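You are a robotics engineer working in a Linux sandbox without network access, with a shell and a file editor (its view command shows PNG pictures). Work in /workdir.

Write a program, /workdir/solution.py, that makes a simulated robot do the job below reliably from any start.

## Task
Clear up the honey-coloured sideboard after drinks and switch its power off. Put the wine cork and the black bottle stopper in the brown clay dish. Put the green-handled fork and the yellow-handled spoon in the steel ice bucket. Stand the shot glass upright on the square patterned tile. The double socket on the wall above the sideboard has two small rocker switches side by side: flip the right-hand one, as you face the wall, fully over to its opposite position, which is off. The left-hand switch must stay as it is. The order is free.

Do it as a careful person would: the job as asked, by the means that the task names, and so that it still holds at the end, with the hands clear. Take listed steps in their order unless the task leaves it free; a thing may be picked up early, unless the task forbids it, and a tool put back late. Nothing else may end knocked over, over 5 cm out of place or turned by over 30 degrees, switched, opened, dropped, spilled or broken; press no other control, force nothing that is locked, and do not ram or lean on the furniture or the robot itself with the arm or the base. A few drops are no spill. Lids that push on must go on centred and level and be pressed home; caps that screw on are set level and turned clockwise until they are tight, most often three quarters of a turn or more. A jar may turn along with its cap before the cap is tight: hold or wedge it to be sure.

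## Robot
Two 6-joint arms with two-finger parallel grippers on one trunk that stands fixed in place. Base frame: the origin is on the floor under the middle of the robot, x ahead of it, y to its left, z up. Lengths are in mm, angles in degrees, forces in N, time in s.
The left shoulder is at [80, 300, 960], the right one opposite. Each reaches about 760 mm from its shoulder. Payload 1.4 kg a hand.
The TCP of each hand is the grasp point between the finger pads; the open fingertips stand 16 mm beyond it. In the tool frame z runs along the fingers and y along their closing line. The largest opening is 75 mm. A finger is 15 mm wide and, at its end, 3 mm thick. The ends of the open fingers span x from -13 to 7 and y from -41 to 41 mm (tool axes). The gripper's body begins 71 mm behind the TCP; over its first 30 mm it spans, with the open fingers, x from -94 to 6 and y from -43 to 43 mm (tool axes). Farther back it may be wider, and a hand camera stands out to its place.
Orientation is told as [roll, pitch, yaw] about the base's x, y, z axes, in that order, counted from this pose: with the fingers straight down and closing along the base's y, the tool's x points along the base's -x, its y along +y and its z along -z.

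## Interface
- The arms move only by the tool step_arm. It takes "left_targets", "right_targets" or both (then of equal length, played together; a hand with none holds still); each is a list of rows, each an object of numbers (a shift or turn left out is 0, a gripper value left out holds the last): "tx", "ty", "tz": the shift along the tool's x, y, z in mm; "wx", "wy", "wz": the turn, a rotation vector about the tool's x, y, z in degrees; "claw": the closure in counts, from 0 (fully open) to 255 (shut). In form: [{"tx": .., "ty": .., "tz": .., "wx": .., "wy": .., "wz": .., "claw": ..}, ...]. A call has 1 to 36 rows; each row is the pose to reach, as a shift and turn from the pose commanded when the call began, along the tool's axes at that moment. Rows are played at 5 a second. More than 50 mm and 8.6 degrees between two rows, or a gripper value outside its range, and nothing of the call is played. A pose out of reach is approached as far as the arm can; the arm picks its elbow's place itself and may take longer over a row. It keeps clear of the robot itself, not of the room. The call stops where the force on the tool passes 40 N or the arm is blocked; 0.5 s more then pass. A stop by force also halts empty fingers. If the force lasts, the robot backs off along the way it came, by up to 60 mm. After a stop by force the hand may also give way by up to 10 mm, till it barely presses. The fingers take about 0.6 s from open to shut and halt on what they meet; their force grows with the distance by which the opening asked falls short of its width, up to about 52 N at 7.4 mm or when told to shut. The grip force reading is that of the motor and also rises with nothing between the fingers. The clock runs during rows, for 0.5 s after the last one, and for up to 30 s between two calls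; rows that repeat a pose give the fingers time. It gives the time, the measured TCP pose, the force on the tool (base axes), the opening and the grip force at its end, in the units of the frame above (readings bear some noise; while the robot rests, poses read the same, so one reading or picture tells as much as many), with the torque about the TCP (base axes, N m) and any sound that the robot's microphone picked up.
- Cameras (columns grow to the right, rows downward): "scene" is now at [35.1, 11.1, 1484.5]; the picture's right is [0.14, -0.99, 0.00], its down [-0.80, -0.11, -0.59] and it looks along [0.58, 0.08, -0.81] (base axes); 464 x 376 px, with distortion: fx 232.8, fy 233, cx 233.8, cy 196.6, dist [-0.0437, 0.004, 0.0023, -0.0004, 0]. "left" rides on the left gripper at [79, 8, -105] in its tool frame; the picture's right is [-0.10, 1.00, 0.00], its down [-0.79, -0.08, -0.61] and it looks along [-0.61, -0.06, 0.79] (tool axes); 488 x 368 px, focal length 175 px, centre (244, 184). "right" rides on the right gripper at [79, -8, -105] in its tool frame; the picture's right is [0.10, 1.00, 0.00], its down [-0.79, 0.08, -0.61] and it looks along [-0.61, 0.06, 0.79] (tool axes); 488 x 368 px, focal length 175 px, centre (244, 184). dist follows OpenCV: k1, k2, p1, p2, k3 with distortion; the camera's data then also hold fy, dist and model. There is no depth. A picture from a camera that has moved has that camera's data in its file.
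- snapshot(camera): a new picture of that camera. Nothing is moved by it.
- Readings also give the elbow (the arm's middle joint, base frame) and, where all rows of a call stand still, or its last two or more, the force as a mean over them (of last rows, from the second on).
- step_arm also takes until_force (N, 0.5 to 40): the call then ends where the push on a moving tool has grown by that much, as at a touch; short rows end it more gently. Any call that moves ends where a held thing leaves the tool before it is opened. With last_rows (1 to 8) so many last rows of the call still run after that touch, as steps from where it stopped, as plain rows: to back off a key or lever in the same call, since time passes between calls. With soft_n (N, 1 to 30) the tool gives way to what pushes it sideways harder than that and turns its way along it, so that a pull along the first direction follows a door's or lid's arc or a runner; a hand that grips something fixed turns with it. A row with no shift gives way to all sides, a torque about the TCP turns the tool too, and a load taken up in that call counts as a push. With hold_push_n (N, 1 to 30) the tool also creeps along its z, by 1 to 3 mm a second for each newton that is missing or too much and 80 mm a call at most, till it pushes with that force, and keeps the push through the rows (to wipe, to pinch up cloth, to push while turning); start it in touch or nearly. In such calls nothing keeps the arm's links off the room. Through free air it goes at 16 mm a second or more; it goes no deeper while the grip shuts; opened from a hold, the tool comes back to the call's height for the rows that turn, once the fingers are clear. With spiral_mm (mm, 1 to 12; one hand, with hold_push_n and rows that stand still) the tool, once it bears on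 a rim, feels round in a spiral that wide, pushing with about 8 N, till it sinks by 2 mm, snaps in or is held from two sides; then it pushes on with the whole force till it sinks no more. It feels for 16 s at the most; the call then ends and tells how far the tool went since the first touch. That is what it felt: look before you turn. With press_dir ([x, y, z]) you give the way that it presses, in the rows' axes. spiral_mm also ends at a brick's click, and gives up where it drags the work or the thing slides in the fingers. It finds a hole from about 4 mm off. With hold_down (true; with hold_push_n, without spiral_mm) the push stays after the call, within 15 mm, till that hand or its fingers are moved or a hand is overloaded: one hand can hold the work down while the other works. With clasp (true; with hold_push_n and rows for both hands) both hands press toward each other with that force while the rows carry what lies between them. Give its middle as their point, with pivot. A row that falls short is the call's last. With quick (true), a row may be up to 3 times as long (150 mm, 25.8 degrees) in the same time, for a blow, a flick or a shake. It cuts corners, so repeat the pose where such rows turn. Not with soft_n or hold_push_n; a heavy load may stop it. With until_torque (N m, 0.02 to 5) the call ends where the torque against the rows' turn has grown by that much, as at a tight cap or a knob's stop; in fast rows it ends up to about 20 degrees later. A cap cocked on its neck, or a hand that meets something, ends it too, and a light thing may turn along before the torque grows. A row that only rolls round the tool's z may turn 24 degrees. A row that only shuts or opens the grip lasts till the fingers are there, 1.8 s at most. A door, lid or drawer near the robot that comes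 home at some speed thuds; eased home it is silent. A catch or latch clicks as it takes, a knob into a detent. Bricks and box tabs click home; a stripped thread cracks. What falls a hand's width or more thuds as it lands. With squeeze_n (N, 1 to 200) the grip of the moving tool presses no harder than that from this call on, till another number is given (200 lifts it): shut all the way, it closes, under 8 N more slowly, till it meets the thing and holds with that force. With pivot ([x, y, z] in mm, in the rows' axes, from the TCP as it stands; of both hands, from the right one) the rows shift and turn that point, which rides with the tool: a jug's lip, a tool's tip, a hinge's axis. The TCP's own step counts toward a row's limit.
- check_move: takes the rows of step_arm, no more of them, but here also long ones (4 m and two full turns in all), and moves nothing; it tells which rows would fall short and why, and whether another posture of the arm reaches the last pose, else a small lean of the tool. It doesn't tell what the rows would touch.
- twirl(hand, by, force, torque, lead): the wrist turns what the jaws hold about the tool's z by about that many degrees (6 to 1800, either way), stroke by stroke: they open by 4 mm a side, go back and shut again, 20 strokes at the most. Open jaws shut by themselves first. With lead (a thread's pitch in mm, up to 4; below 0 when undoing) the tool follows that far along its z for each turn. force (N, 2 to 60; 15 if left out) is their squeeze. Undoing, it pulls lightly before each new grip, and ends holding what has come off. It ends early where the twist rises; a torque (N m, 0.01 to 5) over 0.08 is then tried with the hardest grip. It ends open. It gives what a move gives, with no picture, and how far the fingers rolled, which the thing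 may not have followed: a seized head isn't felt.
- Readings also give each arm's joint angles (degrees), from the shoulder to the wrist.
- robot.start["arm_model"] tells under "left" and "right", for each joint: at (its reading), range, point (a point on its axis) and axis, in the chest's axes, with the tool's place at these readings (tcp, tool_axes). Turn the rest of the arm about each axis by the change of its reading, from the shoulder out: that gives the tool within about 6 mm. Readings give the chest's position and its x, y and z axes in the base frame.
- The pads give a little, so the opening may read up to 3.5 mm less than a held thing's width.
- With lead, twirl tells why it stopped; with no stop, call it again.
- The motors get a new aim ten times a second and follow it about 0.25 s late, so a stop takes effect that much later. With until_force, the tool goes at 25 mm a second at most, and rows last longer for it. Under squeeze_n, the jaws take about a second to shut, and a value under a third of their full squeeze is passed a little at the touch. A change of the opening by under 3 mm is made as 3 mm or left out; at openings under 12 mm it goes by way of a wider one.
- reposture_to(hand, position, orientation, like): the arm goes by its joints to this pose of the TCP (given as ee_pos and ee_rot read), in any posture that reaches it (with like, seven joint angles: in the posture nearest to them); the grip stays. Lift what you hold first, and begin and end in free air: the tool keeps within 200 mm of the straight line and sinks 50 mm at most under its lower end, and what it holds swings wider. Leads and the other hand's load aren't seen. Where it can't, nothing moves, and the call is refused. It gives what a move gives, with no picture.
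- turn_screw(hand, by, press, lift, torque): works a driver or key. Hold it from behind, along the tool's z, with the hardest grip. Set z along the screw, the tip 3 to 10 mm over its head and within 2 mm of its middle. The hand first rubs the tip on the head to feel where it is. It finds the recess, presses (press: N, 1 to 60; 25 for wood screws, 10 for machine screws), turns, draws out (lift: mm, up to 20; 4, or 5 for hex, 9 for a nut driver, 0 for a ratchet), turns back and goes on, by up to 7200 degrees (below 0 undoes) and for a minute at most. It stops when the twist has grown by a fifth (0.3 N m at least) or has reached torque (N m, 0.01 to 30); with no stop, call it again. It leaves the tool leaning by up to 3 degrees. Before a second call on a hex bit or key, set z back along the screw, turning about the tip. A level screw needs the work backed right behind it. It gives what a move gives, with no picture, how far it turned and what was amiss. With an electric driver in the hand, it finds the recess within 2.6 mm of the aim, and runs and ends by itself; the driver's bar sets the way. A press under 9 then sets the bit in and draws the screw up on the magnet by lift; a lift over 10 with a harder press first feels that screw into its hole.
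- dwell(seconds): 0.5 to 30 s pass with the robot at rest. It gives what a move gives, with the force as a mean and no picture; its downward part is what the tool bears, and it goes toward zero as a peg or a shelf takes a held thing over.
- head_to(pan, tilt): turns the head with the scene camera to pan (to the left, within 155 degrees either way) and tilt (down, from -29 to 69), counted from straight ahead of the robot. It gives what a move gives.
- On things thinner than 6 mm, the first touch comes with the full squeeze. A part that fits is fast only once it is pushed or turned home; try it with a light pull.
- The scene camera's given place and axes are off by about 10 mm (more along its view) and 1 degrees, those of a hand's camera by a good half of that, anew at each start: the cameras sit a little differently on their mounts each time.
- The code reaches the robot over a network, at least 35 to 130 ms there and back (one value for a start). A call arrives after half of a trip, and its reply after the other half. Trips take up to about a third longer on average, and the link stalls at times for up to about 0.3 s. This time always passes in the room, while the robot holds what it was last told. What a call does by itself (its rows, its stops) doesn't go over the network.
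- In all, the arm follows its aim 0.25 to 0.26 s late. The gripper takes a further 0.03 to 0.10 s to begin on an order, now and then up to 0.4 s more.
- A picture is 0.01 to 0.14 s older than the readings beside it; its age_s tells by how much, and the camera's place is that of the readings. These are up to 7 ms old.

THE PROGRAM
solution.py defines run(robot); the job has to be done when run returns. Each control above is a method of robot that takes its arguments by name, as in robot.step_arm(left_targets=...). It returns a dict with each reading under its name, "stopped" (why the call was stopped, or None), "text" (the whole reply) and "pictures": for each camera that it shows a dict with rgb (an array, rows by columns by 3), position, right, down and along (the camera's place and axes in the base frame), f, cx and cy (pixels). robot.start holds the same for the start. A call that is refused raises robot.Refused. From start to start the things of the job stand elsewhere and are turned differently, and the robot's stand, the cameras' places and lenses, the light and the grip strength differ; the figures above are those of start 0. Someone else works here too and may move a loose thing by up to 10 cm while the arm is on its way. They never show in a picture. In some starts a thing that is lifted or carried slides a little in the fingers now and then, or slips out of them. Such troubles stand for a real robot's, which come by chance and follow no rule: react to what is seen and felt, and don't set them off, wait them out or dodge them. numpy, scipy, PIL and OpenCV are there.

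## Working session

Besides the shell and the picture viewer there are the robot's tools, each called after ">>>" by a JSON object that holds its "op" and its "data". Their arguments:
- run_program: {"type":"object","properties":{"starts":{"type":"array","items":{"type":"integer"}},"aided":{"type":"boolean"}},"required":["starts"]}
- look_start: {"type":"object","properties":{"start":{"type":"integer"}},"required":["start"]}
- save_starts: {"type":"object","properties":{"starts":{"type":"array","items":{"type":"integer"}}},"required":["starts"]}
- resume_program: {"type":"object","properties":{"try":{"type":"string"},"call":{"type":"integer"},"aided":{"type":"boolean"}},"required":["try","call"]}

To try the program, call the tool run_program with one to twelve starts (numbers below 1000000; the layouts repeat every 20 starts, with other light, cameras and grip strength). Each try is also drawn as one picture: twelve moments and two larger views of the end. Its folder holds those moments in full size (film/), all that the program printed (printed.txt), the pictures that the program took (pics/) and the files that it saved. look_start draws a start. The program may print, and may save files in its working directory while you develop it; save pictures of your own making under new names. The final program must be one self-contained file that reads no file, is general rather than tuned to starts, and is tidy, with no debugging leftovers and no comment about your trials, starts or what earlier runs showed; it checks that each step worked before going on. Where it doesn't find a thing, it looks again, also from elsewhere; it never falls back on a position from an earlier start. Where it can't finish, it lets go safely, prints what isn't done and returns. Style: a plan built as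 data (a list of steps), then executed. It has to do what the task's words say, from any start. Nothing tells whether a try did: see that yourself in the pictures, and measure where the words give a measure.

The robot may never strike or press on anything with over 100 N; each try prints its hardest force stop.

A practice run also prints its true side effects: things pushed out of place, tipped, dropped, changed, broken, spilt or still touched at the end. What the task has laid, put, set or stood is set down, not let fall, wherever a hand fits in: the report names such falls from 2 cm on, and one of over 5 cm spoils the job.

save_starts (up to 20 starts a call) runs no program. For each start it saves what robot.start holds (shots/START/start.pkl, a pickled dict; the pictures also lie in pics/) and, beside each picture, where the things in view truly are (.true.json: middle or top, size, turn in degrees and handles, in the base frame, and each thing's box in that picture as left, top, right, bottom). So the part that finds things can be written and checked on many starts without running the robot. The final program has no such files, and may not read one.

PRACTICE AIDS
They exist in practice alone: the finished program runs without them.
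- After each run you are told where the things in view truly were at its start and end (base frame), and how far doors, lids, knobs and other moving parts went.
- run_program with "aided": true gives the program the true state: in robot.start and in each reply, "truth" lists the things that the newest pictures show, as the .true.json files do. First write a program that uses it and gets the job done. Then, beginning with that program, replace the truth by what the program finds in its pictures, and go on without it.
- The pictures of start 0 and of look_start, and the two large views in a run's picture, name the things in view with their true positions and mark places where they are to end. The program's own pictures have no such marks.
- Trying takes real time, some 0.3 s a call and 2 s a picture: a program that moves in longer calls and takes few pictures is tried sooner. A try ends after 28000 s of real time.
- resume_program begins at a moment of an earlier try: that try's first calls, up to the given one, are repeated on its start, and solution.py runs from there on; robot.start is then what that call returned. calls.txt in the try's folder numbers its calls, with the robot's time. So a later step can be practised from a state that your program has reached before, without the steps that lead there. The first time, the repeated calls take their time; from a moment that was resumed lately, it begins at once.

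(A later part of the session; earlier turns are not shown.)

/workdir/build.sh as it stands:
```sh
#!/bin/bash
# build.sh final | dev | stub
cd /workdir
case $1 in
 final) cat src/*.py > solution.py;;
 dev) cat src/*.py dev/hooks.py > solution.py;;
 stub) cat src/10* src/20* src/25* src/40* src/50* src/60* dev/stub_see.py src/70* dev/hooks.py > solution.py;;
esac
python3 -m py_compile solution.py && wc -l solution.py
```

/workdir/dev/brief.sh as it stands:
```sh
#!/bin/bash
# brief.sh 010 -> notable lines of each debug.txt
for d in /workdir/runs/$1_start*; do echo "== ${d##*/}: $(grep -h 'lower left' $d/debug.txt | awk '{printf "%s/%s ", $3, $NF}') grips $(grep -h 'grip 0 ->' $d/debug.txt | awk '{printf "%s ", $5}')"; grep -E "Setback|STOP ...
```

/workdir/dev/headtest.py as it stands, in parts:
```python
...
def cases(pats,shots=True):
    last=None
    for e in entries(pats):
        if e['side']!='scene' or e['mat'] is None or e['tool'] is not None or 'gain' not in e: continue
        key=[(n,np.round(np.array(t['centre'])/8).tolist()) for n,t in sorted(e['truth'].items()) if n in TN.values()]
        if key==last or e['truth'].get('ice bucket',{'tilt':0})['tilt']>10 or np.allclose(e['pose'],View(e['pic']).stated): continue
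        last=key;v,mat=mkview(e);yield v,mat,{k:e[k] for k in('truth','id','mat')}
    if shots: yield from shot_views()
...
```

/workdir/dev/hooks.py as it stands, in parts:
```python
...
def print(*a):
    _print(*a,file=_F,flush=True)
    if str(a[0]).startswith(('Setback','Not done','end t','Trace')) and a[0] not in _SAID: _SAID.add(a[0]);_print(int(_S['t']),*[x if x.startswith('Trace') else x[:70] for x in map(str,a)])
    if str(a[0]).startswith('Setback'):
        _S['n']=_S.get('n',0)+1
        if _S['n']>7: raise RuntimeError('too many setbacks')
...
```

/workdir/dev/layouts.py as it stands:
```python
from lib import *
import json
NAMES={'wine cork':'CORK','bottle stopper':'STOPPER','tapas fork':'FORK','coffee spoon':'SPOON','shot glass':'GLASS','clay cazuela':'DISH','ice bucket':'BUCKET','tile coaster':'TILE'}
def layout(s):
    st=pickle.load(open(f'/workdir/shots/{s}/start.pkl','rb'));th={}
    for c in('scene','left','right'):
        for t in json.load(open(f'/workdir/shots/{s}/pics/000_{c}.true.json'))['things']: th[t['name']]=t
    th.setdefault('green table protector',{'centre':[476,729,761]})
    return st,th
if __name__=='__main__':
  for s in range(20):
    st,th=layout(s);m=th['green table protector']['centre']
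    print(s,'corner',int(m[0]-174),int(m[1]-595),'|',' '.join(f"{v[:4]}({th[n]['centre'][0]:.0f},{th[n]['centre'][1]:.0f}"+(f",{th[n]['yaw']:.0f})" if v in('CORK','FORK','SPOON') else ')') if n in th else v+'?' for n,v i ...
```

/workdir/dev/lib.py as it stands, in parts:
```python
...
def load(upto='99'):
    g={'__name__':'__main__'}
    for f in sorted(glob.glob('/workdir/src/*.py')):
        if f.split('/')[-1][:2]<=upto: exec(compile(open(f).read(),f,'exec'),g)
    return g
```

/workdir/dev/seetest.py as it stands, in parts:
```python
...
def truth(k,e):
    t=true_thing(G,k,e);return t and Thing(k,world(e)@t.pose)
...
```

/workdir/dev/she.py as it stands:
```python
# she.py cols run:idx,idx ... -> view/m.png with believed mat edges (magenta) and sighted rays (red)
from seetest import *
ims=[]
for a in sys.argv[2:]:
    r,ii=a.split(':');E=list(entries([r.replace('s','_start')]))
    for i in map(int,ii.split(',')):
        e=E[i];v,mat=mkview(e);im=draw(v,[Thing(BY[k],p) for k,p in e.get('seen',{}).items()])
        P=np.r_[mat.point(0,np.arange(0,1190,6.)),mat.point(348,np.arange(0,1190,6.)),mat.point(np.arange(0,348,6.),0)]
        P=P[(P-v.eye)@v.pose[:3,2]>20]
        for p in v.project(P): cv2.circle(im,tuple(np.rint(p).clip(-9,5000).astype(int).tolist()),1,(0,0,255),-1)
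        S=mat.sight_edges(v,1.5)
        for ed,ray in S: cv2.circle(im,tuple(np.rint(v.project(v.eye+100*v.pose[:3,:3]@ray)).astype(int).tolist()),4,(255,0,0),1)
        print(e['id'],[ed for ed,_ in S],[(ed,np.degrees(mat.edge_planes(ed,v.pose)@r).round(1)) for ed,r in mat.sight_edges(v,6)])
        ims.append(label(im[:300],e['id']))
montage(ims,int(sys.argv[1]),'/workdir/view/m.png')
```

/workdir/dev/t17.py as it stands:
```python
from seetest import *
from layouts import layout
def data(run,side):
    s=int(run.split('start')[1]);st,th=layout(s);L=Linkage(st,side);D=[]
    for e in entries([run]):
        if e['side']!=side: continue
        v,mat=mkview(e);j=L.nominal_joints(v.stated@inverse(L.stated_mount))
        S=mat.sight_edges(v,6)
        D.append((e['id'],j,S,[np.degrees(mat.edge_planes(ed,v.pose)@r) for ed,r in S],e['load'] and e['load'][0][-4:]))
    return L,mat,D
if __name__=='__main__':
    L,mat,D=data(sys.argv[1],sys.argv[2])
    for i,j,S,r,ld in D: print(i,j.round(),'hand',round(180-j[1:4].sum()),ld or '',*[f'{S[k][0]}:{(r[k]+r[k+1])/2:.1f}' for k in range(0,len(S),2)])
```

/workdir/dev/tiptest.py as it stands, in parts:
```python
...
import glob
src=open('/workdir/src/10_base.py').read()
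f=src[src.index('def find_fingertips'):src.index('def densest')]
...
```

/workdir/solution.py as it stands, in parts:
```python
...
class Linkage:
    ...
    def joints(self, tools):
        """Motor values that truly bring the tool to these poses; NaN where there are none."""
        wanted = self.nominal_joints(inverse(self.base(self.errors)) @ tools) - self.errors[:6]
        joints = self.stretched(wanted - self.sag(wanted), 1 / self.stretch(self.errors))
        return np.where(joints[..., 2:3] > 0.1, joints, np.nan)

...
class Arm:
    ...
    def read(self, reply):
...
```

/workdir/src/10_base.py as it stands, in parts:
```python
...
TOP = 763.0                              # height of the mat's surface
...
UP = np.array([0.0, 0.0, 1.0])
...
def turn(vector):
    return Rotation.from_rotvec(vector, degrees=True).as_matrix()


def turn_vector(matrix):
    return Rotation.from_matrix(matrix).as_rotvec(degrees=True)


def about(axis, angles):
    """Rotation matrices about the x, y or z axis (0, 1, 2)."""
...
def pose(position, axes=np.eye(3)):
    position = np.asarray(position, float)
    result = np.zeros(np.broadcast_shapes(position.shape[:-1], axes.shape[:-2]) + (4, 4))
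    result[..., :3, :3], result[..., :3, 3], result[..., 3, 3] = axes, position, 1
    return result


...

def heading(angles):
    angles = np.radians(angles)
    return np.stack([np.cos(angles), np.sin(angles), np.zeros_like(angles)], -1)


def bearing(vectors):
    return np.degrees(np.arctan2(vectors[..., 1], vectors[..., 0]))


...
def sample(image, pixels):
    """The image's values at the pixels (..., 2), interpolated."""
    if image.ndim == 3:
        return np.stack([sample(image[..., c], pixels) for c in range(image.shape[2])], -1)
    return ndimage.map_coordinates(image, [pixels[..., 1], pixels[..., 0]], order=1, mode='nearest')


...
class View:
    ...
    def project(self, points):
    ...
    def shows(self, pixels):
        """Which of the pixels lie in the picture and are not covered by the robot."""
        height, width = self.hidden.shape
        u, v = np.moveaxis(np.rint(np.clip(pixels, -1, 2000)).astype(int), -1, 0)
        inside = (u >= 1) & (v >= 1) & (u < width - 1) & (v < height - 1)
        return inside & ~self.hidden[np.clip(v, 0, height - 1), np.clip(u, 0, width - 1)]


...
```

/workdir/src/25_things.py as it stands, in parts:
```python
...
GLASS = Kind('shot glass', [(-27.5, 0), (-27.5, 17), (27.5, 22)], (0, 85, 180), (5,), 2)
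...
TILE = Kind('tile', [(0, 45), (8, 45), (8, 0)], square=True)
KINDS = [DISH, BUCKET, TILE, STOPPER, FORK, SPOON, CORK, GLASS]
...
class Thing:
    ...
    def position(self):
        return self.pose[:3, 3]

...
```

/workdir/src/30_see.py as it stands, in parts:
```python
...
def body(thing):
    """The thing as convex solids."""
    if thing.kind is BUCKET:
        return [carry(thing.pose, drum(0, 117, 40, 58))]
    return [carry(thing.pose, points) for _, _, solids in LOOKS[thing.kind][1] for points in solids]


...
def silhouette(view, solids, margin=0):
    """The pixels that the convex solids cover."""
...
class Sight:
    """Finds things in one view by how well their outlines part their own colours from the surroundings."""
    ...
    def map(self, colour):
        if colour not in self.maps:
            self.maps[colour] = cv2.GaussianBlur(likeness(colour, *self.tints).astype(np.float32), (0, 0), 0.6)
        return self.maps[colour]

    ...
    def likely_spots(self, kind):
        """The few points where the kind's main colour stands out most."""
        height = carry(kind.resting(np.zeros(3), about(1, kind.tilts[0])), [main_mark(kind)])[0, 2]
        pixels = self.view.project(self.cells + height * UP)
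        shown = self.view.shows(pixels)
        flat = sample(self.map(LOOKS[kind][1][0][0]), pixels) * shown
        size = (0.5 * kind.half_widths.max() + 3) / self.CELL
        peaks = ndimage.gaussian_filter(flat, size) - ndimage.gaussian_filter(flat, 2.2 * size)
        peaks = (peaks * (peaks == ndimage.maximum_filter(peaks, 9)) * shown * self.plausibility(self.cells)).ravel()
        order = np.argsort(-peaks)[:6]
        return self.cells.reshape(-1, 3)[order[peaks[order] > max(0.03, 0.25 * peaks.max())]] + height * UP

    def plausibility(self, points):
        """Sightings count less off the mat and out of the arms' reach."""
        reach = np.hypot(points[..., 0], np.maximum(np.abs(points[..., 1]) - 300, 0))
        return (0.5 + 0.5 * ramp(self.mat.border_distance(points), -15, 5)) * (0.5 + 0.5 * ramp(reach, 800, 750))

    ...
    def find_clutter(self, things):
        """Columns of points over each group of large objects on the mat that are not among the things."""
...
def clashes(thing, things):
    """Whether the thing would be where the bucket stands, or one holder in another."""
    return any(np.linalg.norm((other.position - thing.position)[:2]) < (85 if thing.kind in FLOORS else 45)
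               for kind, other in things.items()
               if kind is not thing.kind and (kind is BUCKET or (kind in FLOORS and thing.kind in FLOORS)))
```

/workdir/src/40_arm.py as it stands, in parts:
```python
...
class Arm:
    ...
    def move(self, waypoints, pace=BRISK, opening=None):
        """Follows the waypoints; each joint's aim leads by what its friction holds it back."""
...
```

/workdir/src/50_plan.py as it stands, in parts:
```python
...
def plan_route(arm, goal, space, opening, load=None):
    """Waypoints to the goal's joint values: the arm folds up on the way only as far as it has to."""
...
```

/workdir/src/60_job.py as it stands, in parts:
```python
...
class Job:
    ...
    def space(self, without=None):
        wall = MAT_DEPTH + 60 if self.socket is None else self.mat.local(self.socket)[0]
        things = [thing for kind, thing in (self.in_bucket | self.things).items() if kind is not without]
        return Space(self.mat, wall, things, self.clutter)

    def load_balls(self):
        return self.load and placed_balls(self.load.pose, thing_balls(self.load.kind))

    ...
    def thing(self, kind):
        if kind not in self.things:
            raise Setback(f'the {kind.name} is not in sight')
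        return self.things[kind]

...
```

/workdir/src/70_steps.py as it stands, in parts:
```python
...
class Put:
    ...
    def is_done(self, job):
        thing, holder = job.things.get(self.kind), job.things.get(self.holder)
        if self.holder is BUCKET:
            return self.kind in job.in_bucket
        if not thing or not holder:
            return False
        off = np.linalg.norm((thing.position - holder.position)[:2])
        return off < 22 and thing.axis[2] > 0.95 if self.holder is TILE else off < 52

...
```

```bash
cd /workdir; dev/brief.sh 013 10 | grep -v "MISSING ice"; grep -B7 -A2 STOP runs/013_start13/debug.txt | cut -c1-100; sed -n '/take fork/,/take bottle/p' runs/013_start14/debug.txt | cut -c1-120; python3 - <<'E'
import pickle
for r,n in(('013_start14','ice bucket'),('013_start15','clay cazuela')):
    last=None
    for i,e in enumerate(pickle.load(open(f'/workdir/runs/{r}/log.pkl','rb'))):
        c=e['truth'].get(n,{}).get('centre')
        if c!=last: print(r,i,e['t'],e['phase'],c)
        last=c
E
```

```text
== 013_start13: 2.1/13.2 4.6/13.1 0.4/11.6 0.7/19.9 0.5/39.0  grips 13.2 13.1 11.6 20.0 39.0 
  STOP stopped in row 4 (right hand): the force on the tool passed its limit at 40 N (the readings are from af
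Setback: the right arm stopped: stopped in row 4 (right hand): the force on the tool passed its limit at 40 N 
== 013_start14: -4.3/12.9 19.7/12.9 0.6/11.5 1.1/19.9 0.1/38.8  grips 12.9 12.9 11.5 19.9 38.8 
== 013_start15: 2.4/13.1 3.4/13.1 1.3/11.8 1.4/19.9 1.8/38.4  grips 13.3 13.1 11.8 19.9 38.6 
== 013_start16: 3.8/13.1 2.9/13.1 0.5/11.2 3.6/19.8 1.5/38.7  grips 13.1 13.1 11.5 19.8 38.7 
== 013_start18: 2.3/13.1 1.3/13.1 0.9/11.5 1.5/20.0 1.4/39.1  grips 13.1 13.3 11.5 20.0 39.1 
Setback: the fork has moved
== 013_start19: 1.1/13.2 -3.0/13.2 1.5/11.6 2.2/19.8 1.2/39.9  grips 13.2 13.2 11.6 19.8 39.9 
   press [ 672.3 -150.5 1070. ] [-0.6  0.2  0.6] False
  419 #50 socket [427.4  36.3 304.9] 1 7.0
  421 #51 socket [427.5  36.1 304.9] 1 7.0
421 switch
   press [ 692.9 -150.7 1077.7] [-5.2 -2.2  0.9] False
   press [ 707.3 -149.7 1076.2] [-7.1 -1.1 -0.1] False
   press [ 709.  -150.6 1075.5] [-10.1  -1.6  -0.3] False
  STOP stopped in row 4 (right hand): the force on the tool passed its limit at 40 N (the readings a
  SOUND heard click
   press [ 710.7 -150.9 1078.6] [-21.1  -3.4  -0.2] True
98 take fork left [467.4 -43.  767.5]
  106 #23 left fork -0,-1  in:
  110 #24 left fork 1,2  in:
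  settle miss [ 0.4 -1.3  2.4] [-0.2 -0.5 -0.1]
  118 grip 0 -> 12.9 35.5 at [466.9 -89.6 785.4] tilt 16.0
120 set_down fork ice bucket
  125 #25 scene  MISSING ice bucket in:
  lower left -4.3 [-0.3  0.3 -3.8] open 12.9
  143 grip 26 -> 25.9 0.1 at [630.5  12.4 890.3] tilt 82.0
146 lookout [628.3  22.2 881. ]
  151 #26 left cket 0,3 | poon 0,3  in: fork
151 survey
  160 #27 scene dish 1,-0 | cket 2,1 | tile 1,-0 | pper -2,1 | poon 0,-1 | cork 2,1 | lass 1,-1  in: fork
160 take spoon left [487.9  51.1 767.5]
  172 #28 left poon 8,6  in: fork
  settle miss [ 1.8 -0.   1.5] [-0.2  0.1  0.2]
  180 #29 left poon 8,5  in: fork
  settle miss [0.5 0.2 1.8] [ 0.  0. -0.]
  188 grip 0 -> 12.9 35.3 at [499.5   7.3 781.8] tilt 7.0
190 set_down spoon ice bucket
  196 #30 scene cket -0,2  in: fork
  lower left 19.7 [ 1.8 -1.4 21.4] open 12.9
  212 grip 26 -> 25.9 0.0 at [649.1  35.  905.9] tilt 76.0
215 lookout [627.8  22.2 881. ]
  220 #31 left cket 0,3  in: fork spoon
220 survey
  228 #32 scene dish 1,0 | cket 1,-0 | tile 1,-1 | pper -2,1 | cork 2,1 | lass 1,-2  in: fork spoon
228 take bottle stopper right [ 506.5 -130.3  783. ]
013_start14 0 10.5 None [620.0, 20.0, 822.0]
013_start14 31 219.5 lookout [627.8  22.2 881. ] [624.0, 19.0, 822.0]
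013_start15 0 10.3 None [590.0, -284.0, 780.0]
013_start15 41 314.6 lookout [ 582.4 -302.   780. ] [593.0, -286.0, 780.0]
```

```bash
cd /workdir/dev; export OMP_NUM_THREADS=1 OPENBLAS_NUM_THREADS=1; python3 she.py 3 013s14:28,29,31 013s15:39,40,41; python3 t17.py 013_start14 left | tail -9; sed -n '/take wine/,/take shot/p' ../runs/013_start15/debug.txt | cut -c1-120
```

```text
013s14:28 [0, 0] [(0, np.float64(1.3)), (0, np.float64(1.4))]
013s14:29 [0, 0] [(0, np.float64(1.3)), (0, np.float64(1.3))]
013s14:31 [0, 0, 1, 1] [(0, np.float64(-0.1)), (0, np.float64(-0.0)), (1, np.float64(0.1)), (1, np.float64(0.1))]
013s15:39 [1, 1, 2, 2] [(1, np.float64(-0.1)), (1, np.float64(-0.0)), (2, np.float64(0.1)), (2, np.float64(0.0))]
013s15:40 [0, 0, 2, 2] [(0, np.float64(0.0)), (0, np.float64(-0.0)), (2, np.float64(0.2)), (2, np.float64(0.1))]
013s15:41 [0, 0, 1, 1, 2, 2] [(0, np.float64(0.0)), (0, np.float64(-0.0)), (1, np.float64(-0.1)), (1, np.float64(-0.0)), (2, np.float64(-0.1)), (2, np.float64(-0.1))]
013s14:24 [-47.  64.  29.  67.  -6.  40.] hand 20  0:0.1 2:0.0
013s14:26 [-36.  47.  41.  48.   6.  80.] hand 44  0:-0.0 1:-0.0
013s14:28 [-38.  61.  25.  84.  -7.  50.] hand 9  0:1.4
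013s14:29 [-37.  65.  27.  79.  -6.  50.] hand 9  0:1.3
013s14:31 [-36.  46.  42.  47.   6.  80.] hand 45  0:-0.0 1:0.1
013s14:43 [-21.  23.  90.  40.  -4.   6.] hand 26  0:0.0 1:-0.0
013s14:44 [-21.  30.  89.  35.  -4.   6.] hand 26  0:0.1 1:0.1
013s14:45 [-12.  53.  46.  54.  -1.   1.] hand 27 lass 1:-0.0
013s14:46 [ -3.  44.  59.  43.  -4. -86.] hand 34  1:0.0
269 take wine cork right [ 442.  -316.7  774. ]
  276 #38 right cork 1,1  in: fork spoon
  284 #39 right cork 2,1  in: fork spoon
  settle miss [-1.6 -1.9 -0.6] [0.3 0.2 0.1]
  291 grip 0 -> 19.9 33.7 at [ 437.2 -319.1  781.3] tilt 22.0
293 set_down wine cork clay dish
  297 #40 right dish -0,-0  in: fork spoon
  lower left 1.4 [-1.8  1.3  2.1] open 19.9
  310 grip 34 -> 33.8 0.0 at [ 576.9 -306.4  787.2] tilt 22.0
312 lookout [ 582.4 -302.   780. ]
  315 #41 right dish -0,0 | pper 1,2 | cork 0,2  in: fork spoon
315 survey
  321 #42 scene dish -0,-2 | cket -1,-3 | tile 1,-4 | pper 2,-3 | cork 3,-3 | lass 1,-3  in: fork spoon
321 take shot glass left [492.4  25.8 790.5]
```

View /workdir/view/m.png

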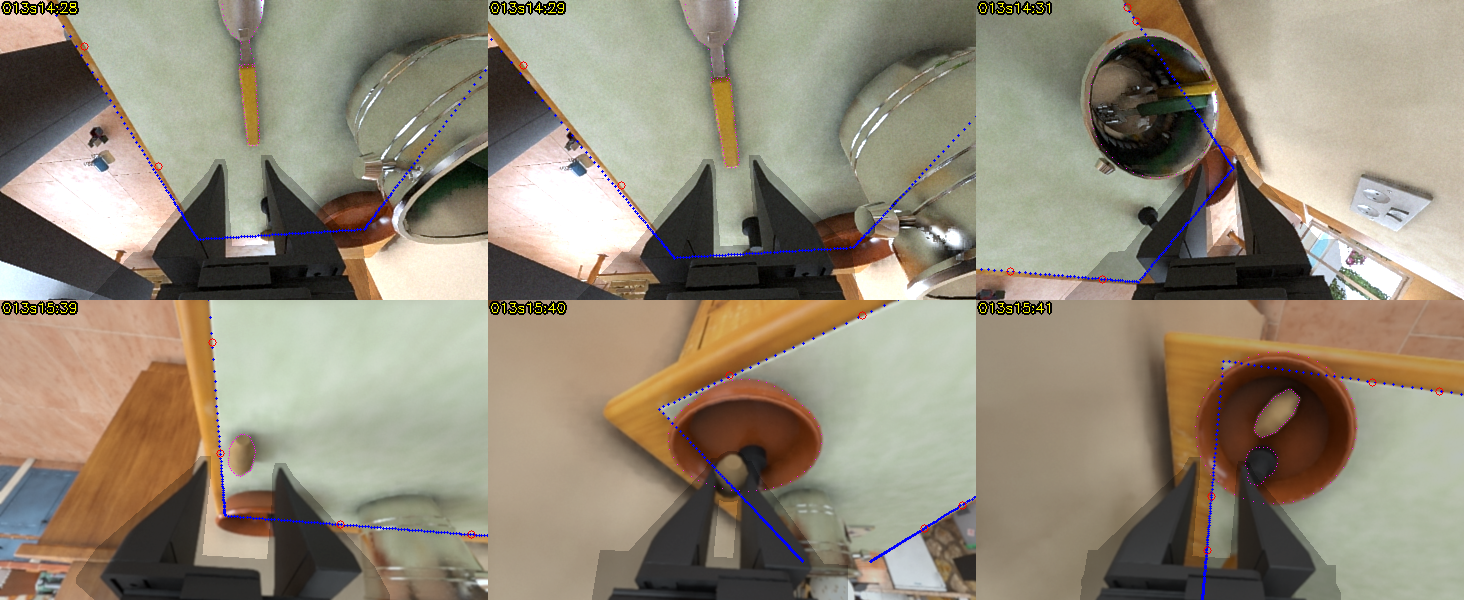

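```bash
cd /workdir && ./build.sh final; awk 'length>120{print FILENAME":"FNR": "length}' src/*.py; python3 -m pyflakes solution.py 2>&1 | head; python3 - <<'E'
import re,ast
s=open('/workdir/solution.py').read();t=ast.parse(s)
names=set()
for n in ast.walk(t):
    if isinstance(n,(ast.FunctionDef,ast.ClassDef)): names.add(n.name)
    if isinstance(n,ast.Name) and isinstance(n.ctx,ast.Store): names.add(n.id)
    if isinstance(n,ast.Attribute) and isinstance(n.ctx,ast.Store): names.add(n.attr)
    if isinstance(n,ast.arg): names.add(n.arg)
print([n for n in names if len(re.findall(r'\b'+n+r'\b',s))<2])
E
grep -n "" src/*.py | awk -F: '{l=$0; sub(/^[^:]*:[^:]*:/,"",l); if(length(l)>120) print $1":"$2": "l}'
```

```text
1869 solution.py
src/25_things.py:75: 121
src/30_see.py:83: 124
src/30_see.py:89: 121
src/30_see.py:128: 121
src/30_see.py:135: 121
src/40_arm.py:91: 124
src/50_plan.py:222: 121
src/60_job.py:192: 122
python3.13: No module named pyflakes
['__getitem__', 'run']
src/25_things.py:75: FINGER = np.array([[16, -4, 3], [0, -15, 6], [-25, -42, 16], [-60, -85, 29], [-71, -94, 29]])   # z, back edge, thickness
src/30_see.py:83:     hulls = [points[cv2.convexHull(view.project(points).astype(np.float32), returnPoints=False)[:, 0]] for points in solids]
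src/30_see.py:89:         on, before, after = (np.column_stack([np.interp(places + shift * spacing, length[:-1], column, period=length[-1])
src/30_see.py:128:     axes = about(2, bearing(spans)) @ about(1, 180 - np.degrees(np.arcsin(np.hypot(*spans.T[:2]) / np.ptp(kind.places))))
src/30_see.py:135:         if kind not in FLOORS and holder in things and np.linalg.norm((things[holder].position - position)[:2]) < radius:
src/40_arm.py:91:         self.move(self.linkage.joints(self.tool @ pose(parts * step[:3, 3], turn(parts * turn_vector(step[:3, :3])))), pace)
src/50_plan.py:222:     costs = np.where(gaps.min(1) >= np.minimum(gaps[:, [0, -1]].min(1) - 2, 6), (lengths * strain[:, 1:]).sum(1), np.inf)
src/60_job.py:192:         route = plan_route(arm, arm.linkage.joints(tool), self.space(), max(opening or 0, arm.opening), self.load_balls())
```

```bash
cd /workdir && python3 - <<'E'
def sub(p,*pairs):
    s=open(p).read()
    for a,b in pairs:
        assert a in s,a
        s=s.replace(a,b)
    open(p,'w').write(s)
sub('src/25_things.py',("FINGER = np.array([[16, -4, 3], [0, -15, 6], [-25, -42, 16], [-60, -85, 29], [-71, -94, 29]])   # z, back edge, thickness","# Cuts through a finger: place along the tool's z, back edge along its x, and thickness.\nFINGER = np.array([[16, -4, 3], [0, -15, 6], [-25, -42, 16], [-60, -85, 29], [-71, -94, 29]])"))
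sub('src/30_see.py',("    hulls = [points[cv2.convexHull(view.project(points).astype(np.float32), returnPoints=False)[:, 0]] for points in solids]","    hulls = [points[cv2.convexHull(view.project(points).astype(np.float32), returnPoints=False)[:, 0]]\n             for points in solids]"),
("""        on, before, after = (np.column_stack([np.interp(places + shift * spacing, length[:-1], column, period=length[-1])
                                              for column in hull.T]) for shift in (0, -0.3, 0.3))""","""        places = places + spacing * np.array([[0], [-0.3], [0.3]])
        on, before, after = np.dstack([np.interp(places, length[:-1], column, period=length[-1]) for column in hull.T])"""),
("    axes = about(2, bearing(spans)) @ about(1, 180 - np.degrees(np.arcsin(np.hypot(*spans.T[:2]) / np.ptp(kind.places))))","    leans = np.degrees(np.arcsin(np.linalg.norm(spans, axis=1) / np.ptp(kind.places)))\n    axes = about(2, bearing(spans)) @ about(1, 180 - leans)"),
("np.linalg.norm((things[holder].position - position)[:2]) < radius","apart(things[holder].position, position) < radius"),
("np.linalg.norm((other.position - thing.position)[:2]) <","apart(other.position, thing.position) <"))
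sub('src/70_steps.py',("np.linalg.norm((thing.position - holder.position)[:2])","apart(thing.position, holder.position)"))
sub('src/10_base.py',("def heading(angles):",'def apart(point, other):\n    """The distance between two points as seen from above."""\n    return np.linalg.norm((point - other)[:2])\n\n\ndef heading(angles):'))
sub('src/40_arm.py',("        self.move(self.linkage.joints(self.tool @ pose(parts * step[:3, 3], turn(parts * turn_vector(step[:3, :3])))), pace)","        tools = self.tool @ pose(parts * step[:3, 3], turn(parts * turn_vector(step[:3, :3])))\n        self.move(self.linkage.joints(tools), pace)"))
sub('src/50_plan.py',("    costs = np.where(gaps.min(1) >= np.minimum(gaps[:, [0, -1]].min(1) - 2, 6), (lengths * strain[:, 1:]).sum(1), np.inf)","    free = gaps.min(1) >= np.minimum(gaps[:, [0, -1]].min(1) - 2, 6)\n    costs = np.where(free, (lengths * strain[:, 1:]).sum(1), np.inf)"))
sub('src/60_job.py',("        route = plan_route(arm, arm.linkage.joints(tool), self.space(), max(opening or 0, arm.opening), self.load_balls())","        widest = max(opening or 0, arm.opening)\n        route = plan_route(arm, arm.linkage.joints(tool), self.space(), widest, self.load_balls())"))
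E
./build.sh final; awk 'length>120' solution.py; cd dev; export OMP_NUM_THREADS=1 OPENBLAS_NUM_THREADS=1; time python3 headtest.py '013*'; cp ../solution.py ../sol_v1.py
```

```text
1880 solution.py
77
clay dish       74 true [0.53 0.55 0.56 0.68] false [0.   0.09 0.73] d [1.12 3.89 8.28] a [0. 0.] shot27:FALSE
ice bucket      75 true [0.41 0.45 0.48 0.53] false [0.07 0.15 0.18] d [3.05 6.93 8.05] a [0. 0.] 
tile            66 true [0.67 0.69 0.71 0.76] false [0.16 0.31 0.39] d [2.92 7.13 9.3 ] a [0.42 1.93] 
bottle stopper  74 true [0.   0.54 0.63 0.79] false [0.21 0.35 0.91] d [1.9  3.16 4.72] a [0. 0.] shot7:FALSE shot27:FALSE
fork            45 true [0.63 0.66 0.68 0.74] false [0.   0.   0.35] d [1.56 3.46 4.21] a [0.3 1.3] shot27:FLIP
spoon           51 true [0.42 0.59 0.66 0.72] false [0.19 0.34 0.57] d [2.04 5.31 8.61] a [0.6 1.3] 013s16:47:FALSE 013s18:35:FALSE
wine cork       74 true [0.   0.65 0.66 0.76] false [0.28 0.48 0.85] d [2.62 5.08 5.32] a [ 5.09 19.79] shot7:FALSE shot27:FALSE
shot glass      66 true [0.   0.49 0.52 0.59] false [0.17 0.31 0.33] d [2.62 6.08 8.49] a [0. 0.] 013s13:27:FALSE shot11:TILT shot31:TILT
real	2m30.716s
user	4m29.097s
sys	0m0.602s
```

View /workdir/view/m.png

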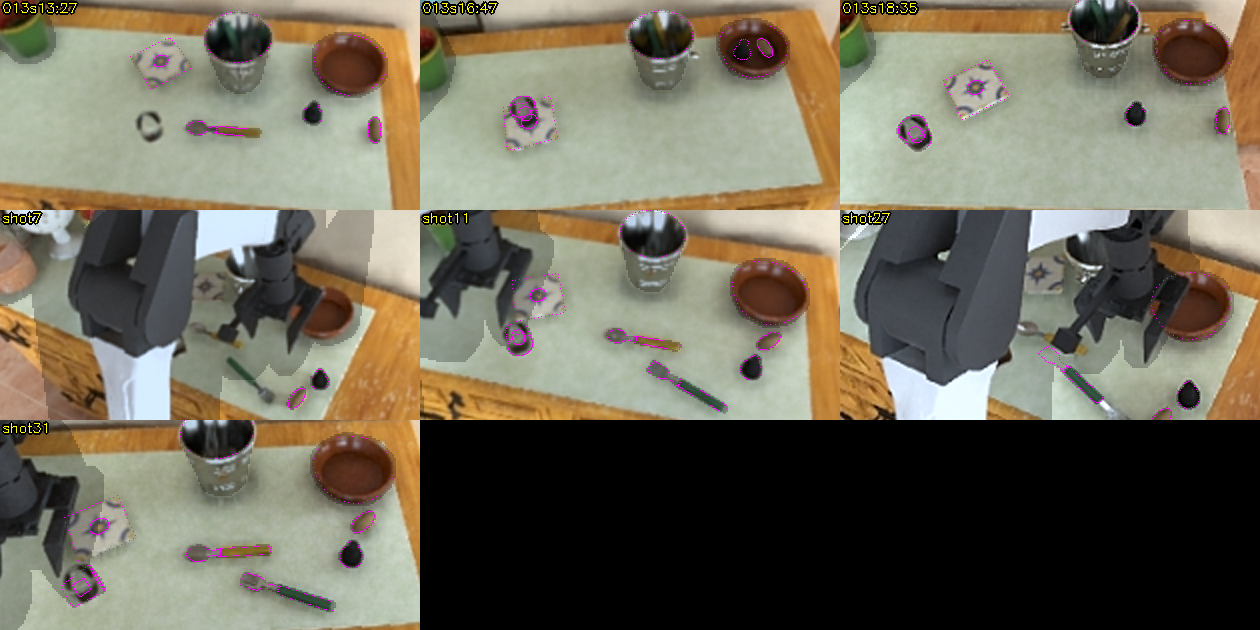

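```bash
cd /workdir; grep -E "#(2[0-9]|3[0-2]) scene" runs/013_start13/debug.txt | cut -c1-150
```

```text
  89 #21 scene dish -0,1 | cket 3,0 | tile 0,1 | pper -1,1 | fork 1,1 | poon 0,1 | cork 2,2 | lass 2,-0  in:
  137 #25 scene cket 5,1  in:
  172 #27 scene dish -0,1 | cket 3,0 | tile 1,1 | pper -1,1 | poon 0,1 | cork 2,2 | lass 2,-0  in: fork
  205 #30 scene cket 4,-0  in: fork
  242 #32 scene dish -0,1 | cket 3,0 | tile 1,1 | pper -1,1 | cork 2,2 | lass 2,-0  in: fork spoon
```

```bash
cd /workdir/dev; export OMP_NUM_THREADS=1 OPENBLAS_NUM_THREADS=1; cat > t31.py <<'E'
from seetest import *
import headtest
np.set_printoptions(legacy='1.25')
o=[]
for v,mat,e in headtest.cases(['009*','01[013]*'],False):
    tr=truth(GLASS,e)
    if tr is None or not tr.standing: continue
    known={k:truth(k,e) for k in KINDS if k is not GLASS and truth(k,e)}
    v.hidden|=silhouette(v,Sight(copy.deepcopy(v),mat).find_clutter(known),2);S=Sight(v,mat)
    for k,t in known.items():
        if k is not TILE: v.hidden|=silhouette(v,body(t),1)
    px=v.project(S.cells+(tr.position[2]-TOP+5)*UP);sh=v.shows(px);flat=sample(S.map('dark'),px)*sh;r=[]
    for size in(3.5,4.5):
      for big in(2.2,):
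        pk=ndimage.gaussian_filter(flat,size)-ndimage.gaussian_filter(flat,big*size)
        pk=(pk*(pk==ndimage.maximum_filter(pk,9))*sh*S.plausibility(S.cells)).ravel();od=np.argsort(-pk)[:40];d=np.linalg.norm((S.cells.reshape(-1,3)[od]-tr.position)[:,:2],axis=1)
        i=np.argmax(d<25);r+=[i,round(pk[od[i]],3),round(pk.max(),2),round(d[i])]
    o.append((e['id'],r))
for i,r in sorted(o,key=lambda x:-x[1][0])[:12]: print(i,r)
print(len(o),min(r[1] for _,r in o))
E
python3 t31.py x
```

```text
013s13:2 [5, 0.179, 0.4, 16, 10, 0.146, 0.35, 4]
013s13:27 [4, 0.18, 0.41, 16, 11, 0.147, 0.35, 4]
013s13:32 [4, 0.18, 0.41, 16, 10, 0.148, 0.35, 4]
013s13:37 [4, 0.18, 0.41, 16, 10, 0.148, 0.35, 4]
013s13:42 [4, 0.182, 0.41, 16, 10, 0.15, 0.35, 4]
013s14:32 [4, 0.178, 0.2, 19, 7, 0.138, 0.17, 12]
013s14:2 [3, 0.18, 0.3, 16, 9, 0.141, 0.19, 11]
013s14:27 [3, 0.178, 0.19, 16, 7, 0.137, 0.17, 11]
009s2:2 [2, 0.202, 0.27, 15, 4, 0.167, 0.23, 8]
009s2:30 [2, 0.208, 0.27, 15, 3, 0.172, 0.23, 8]
009s2:46 [2, 0.209, 0.26, 15, 2, 0.174, 0.22, 8]
011s11:2 [2, 0.211, 0.24, 15, 3, 0.155, 0.18, 7]
153 0.178
```

```bash
cd /workdir; sed -i 's/order = np.argsort(-peaks)\[:6\]/order = np.argsort(-peaks)[:10]/' src/30_see.py; ./build.sh final; cp solution.py sol_v1.py
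```

```text
1880 solution.py
```

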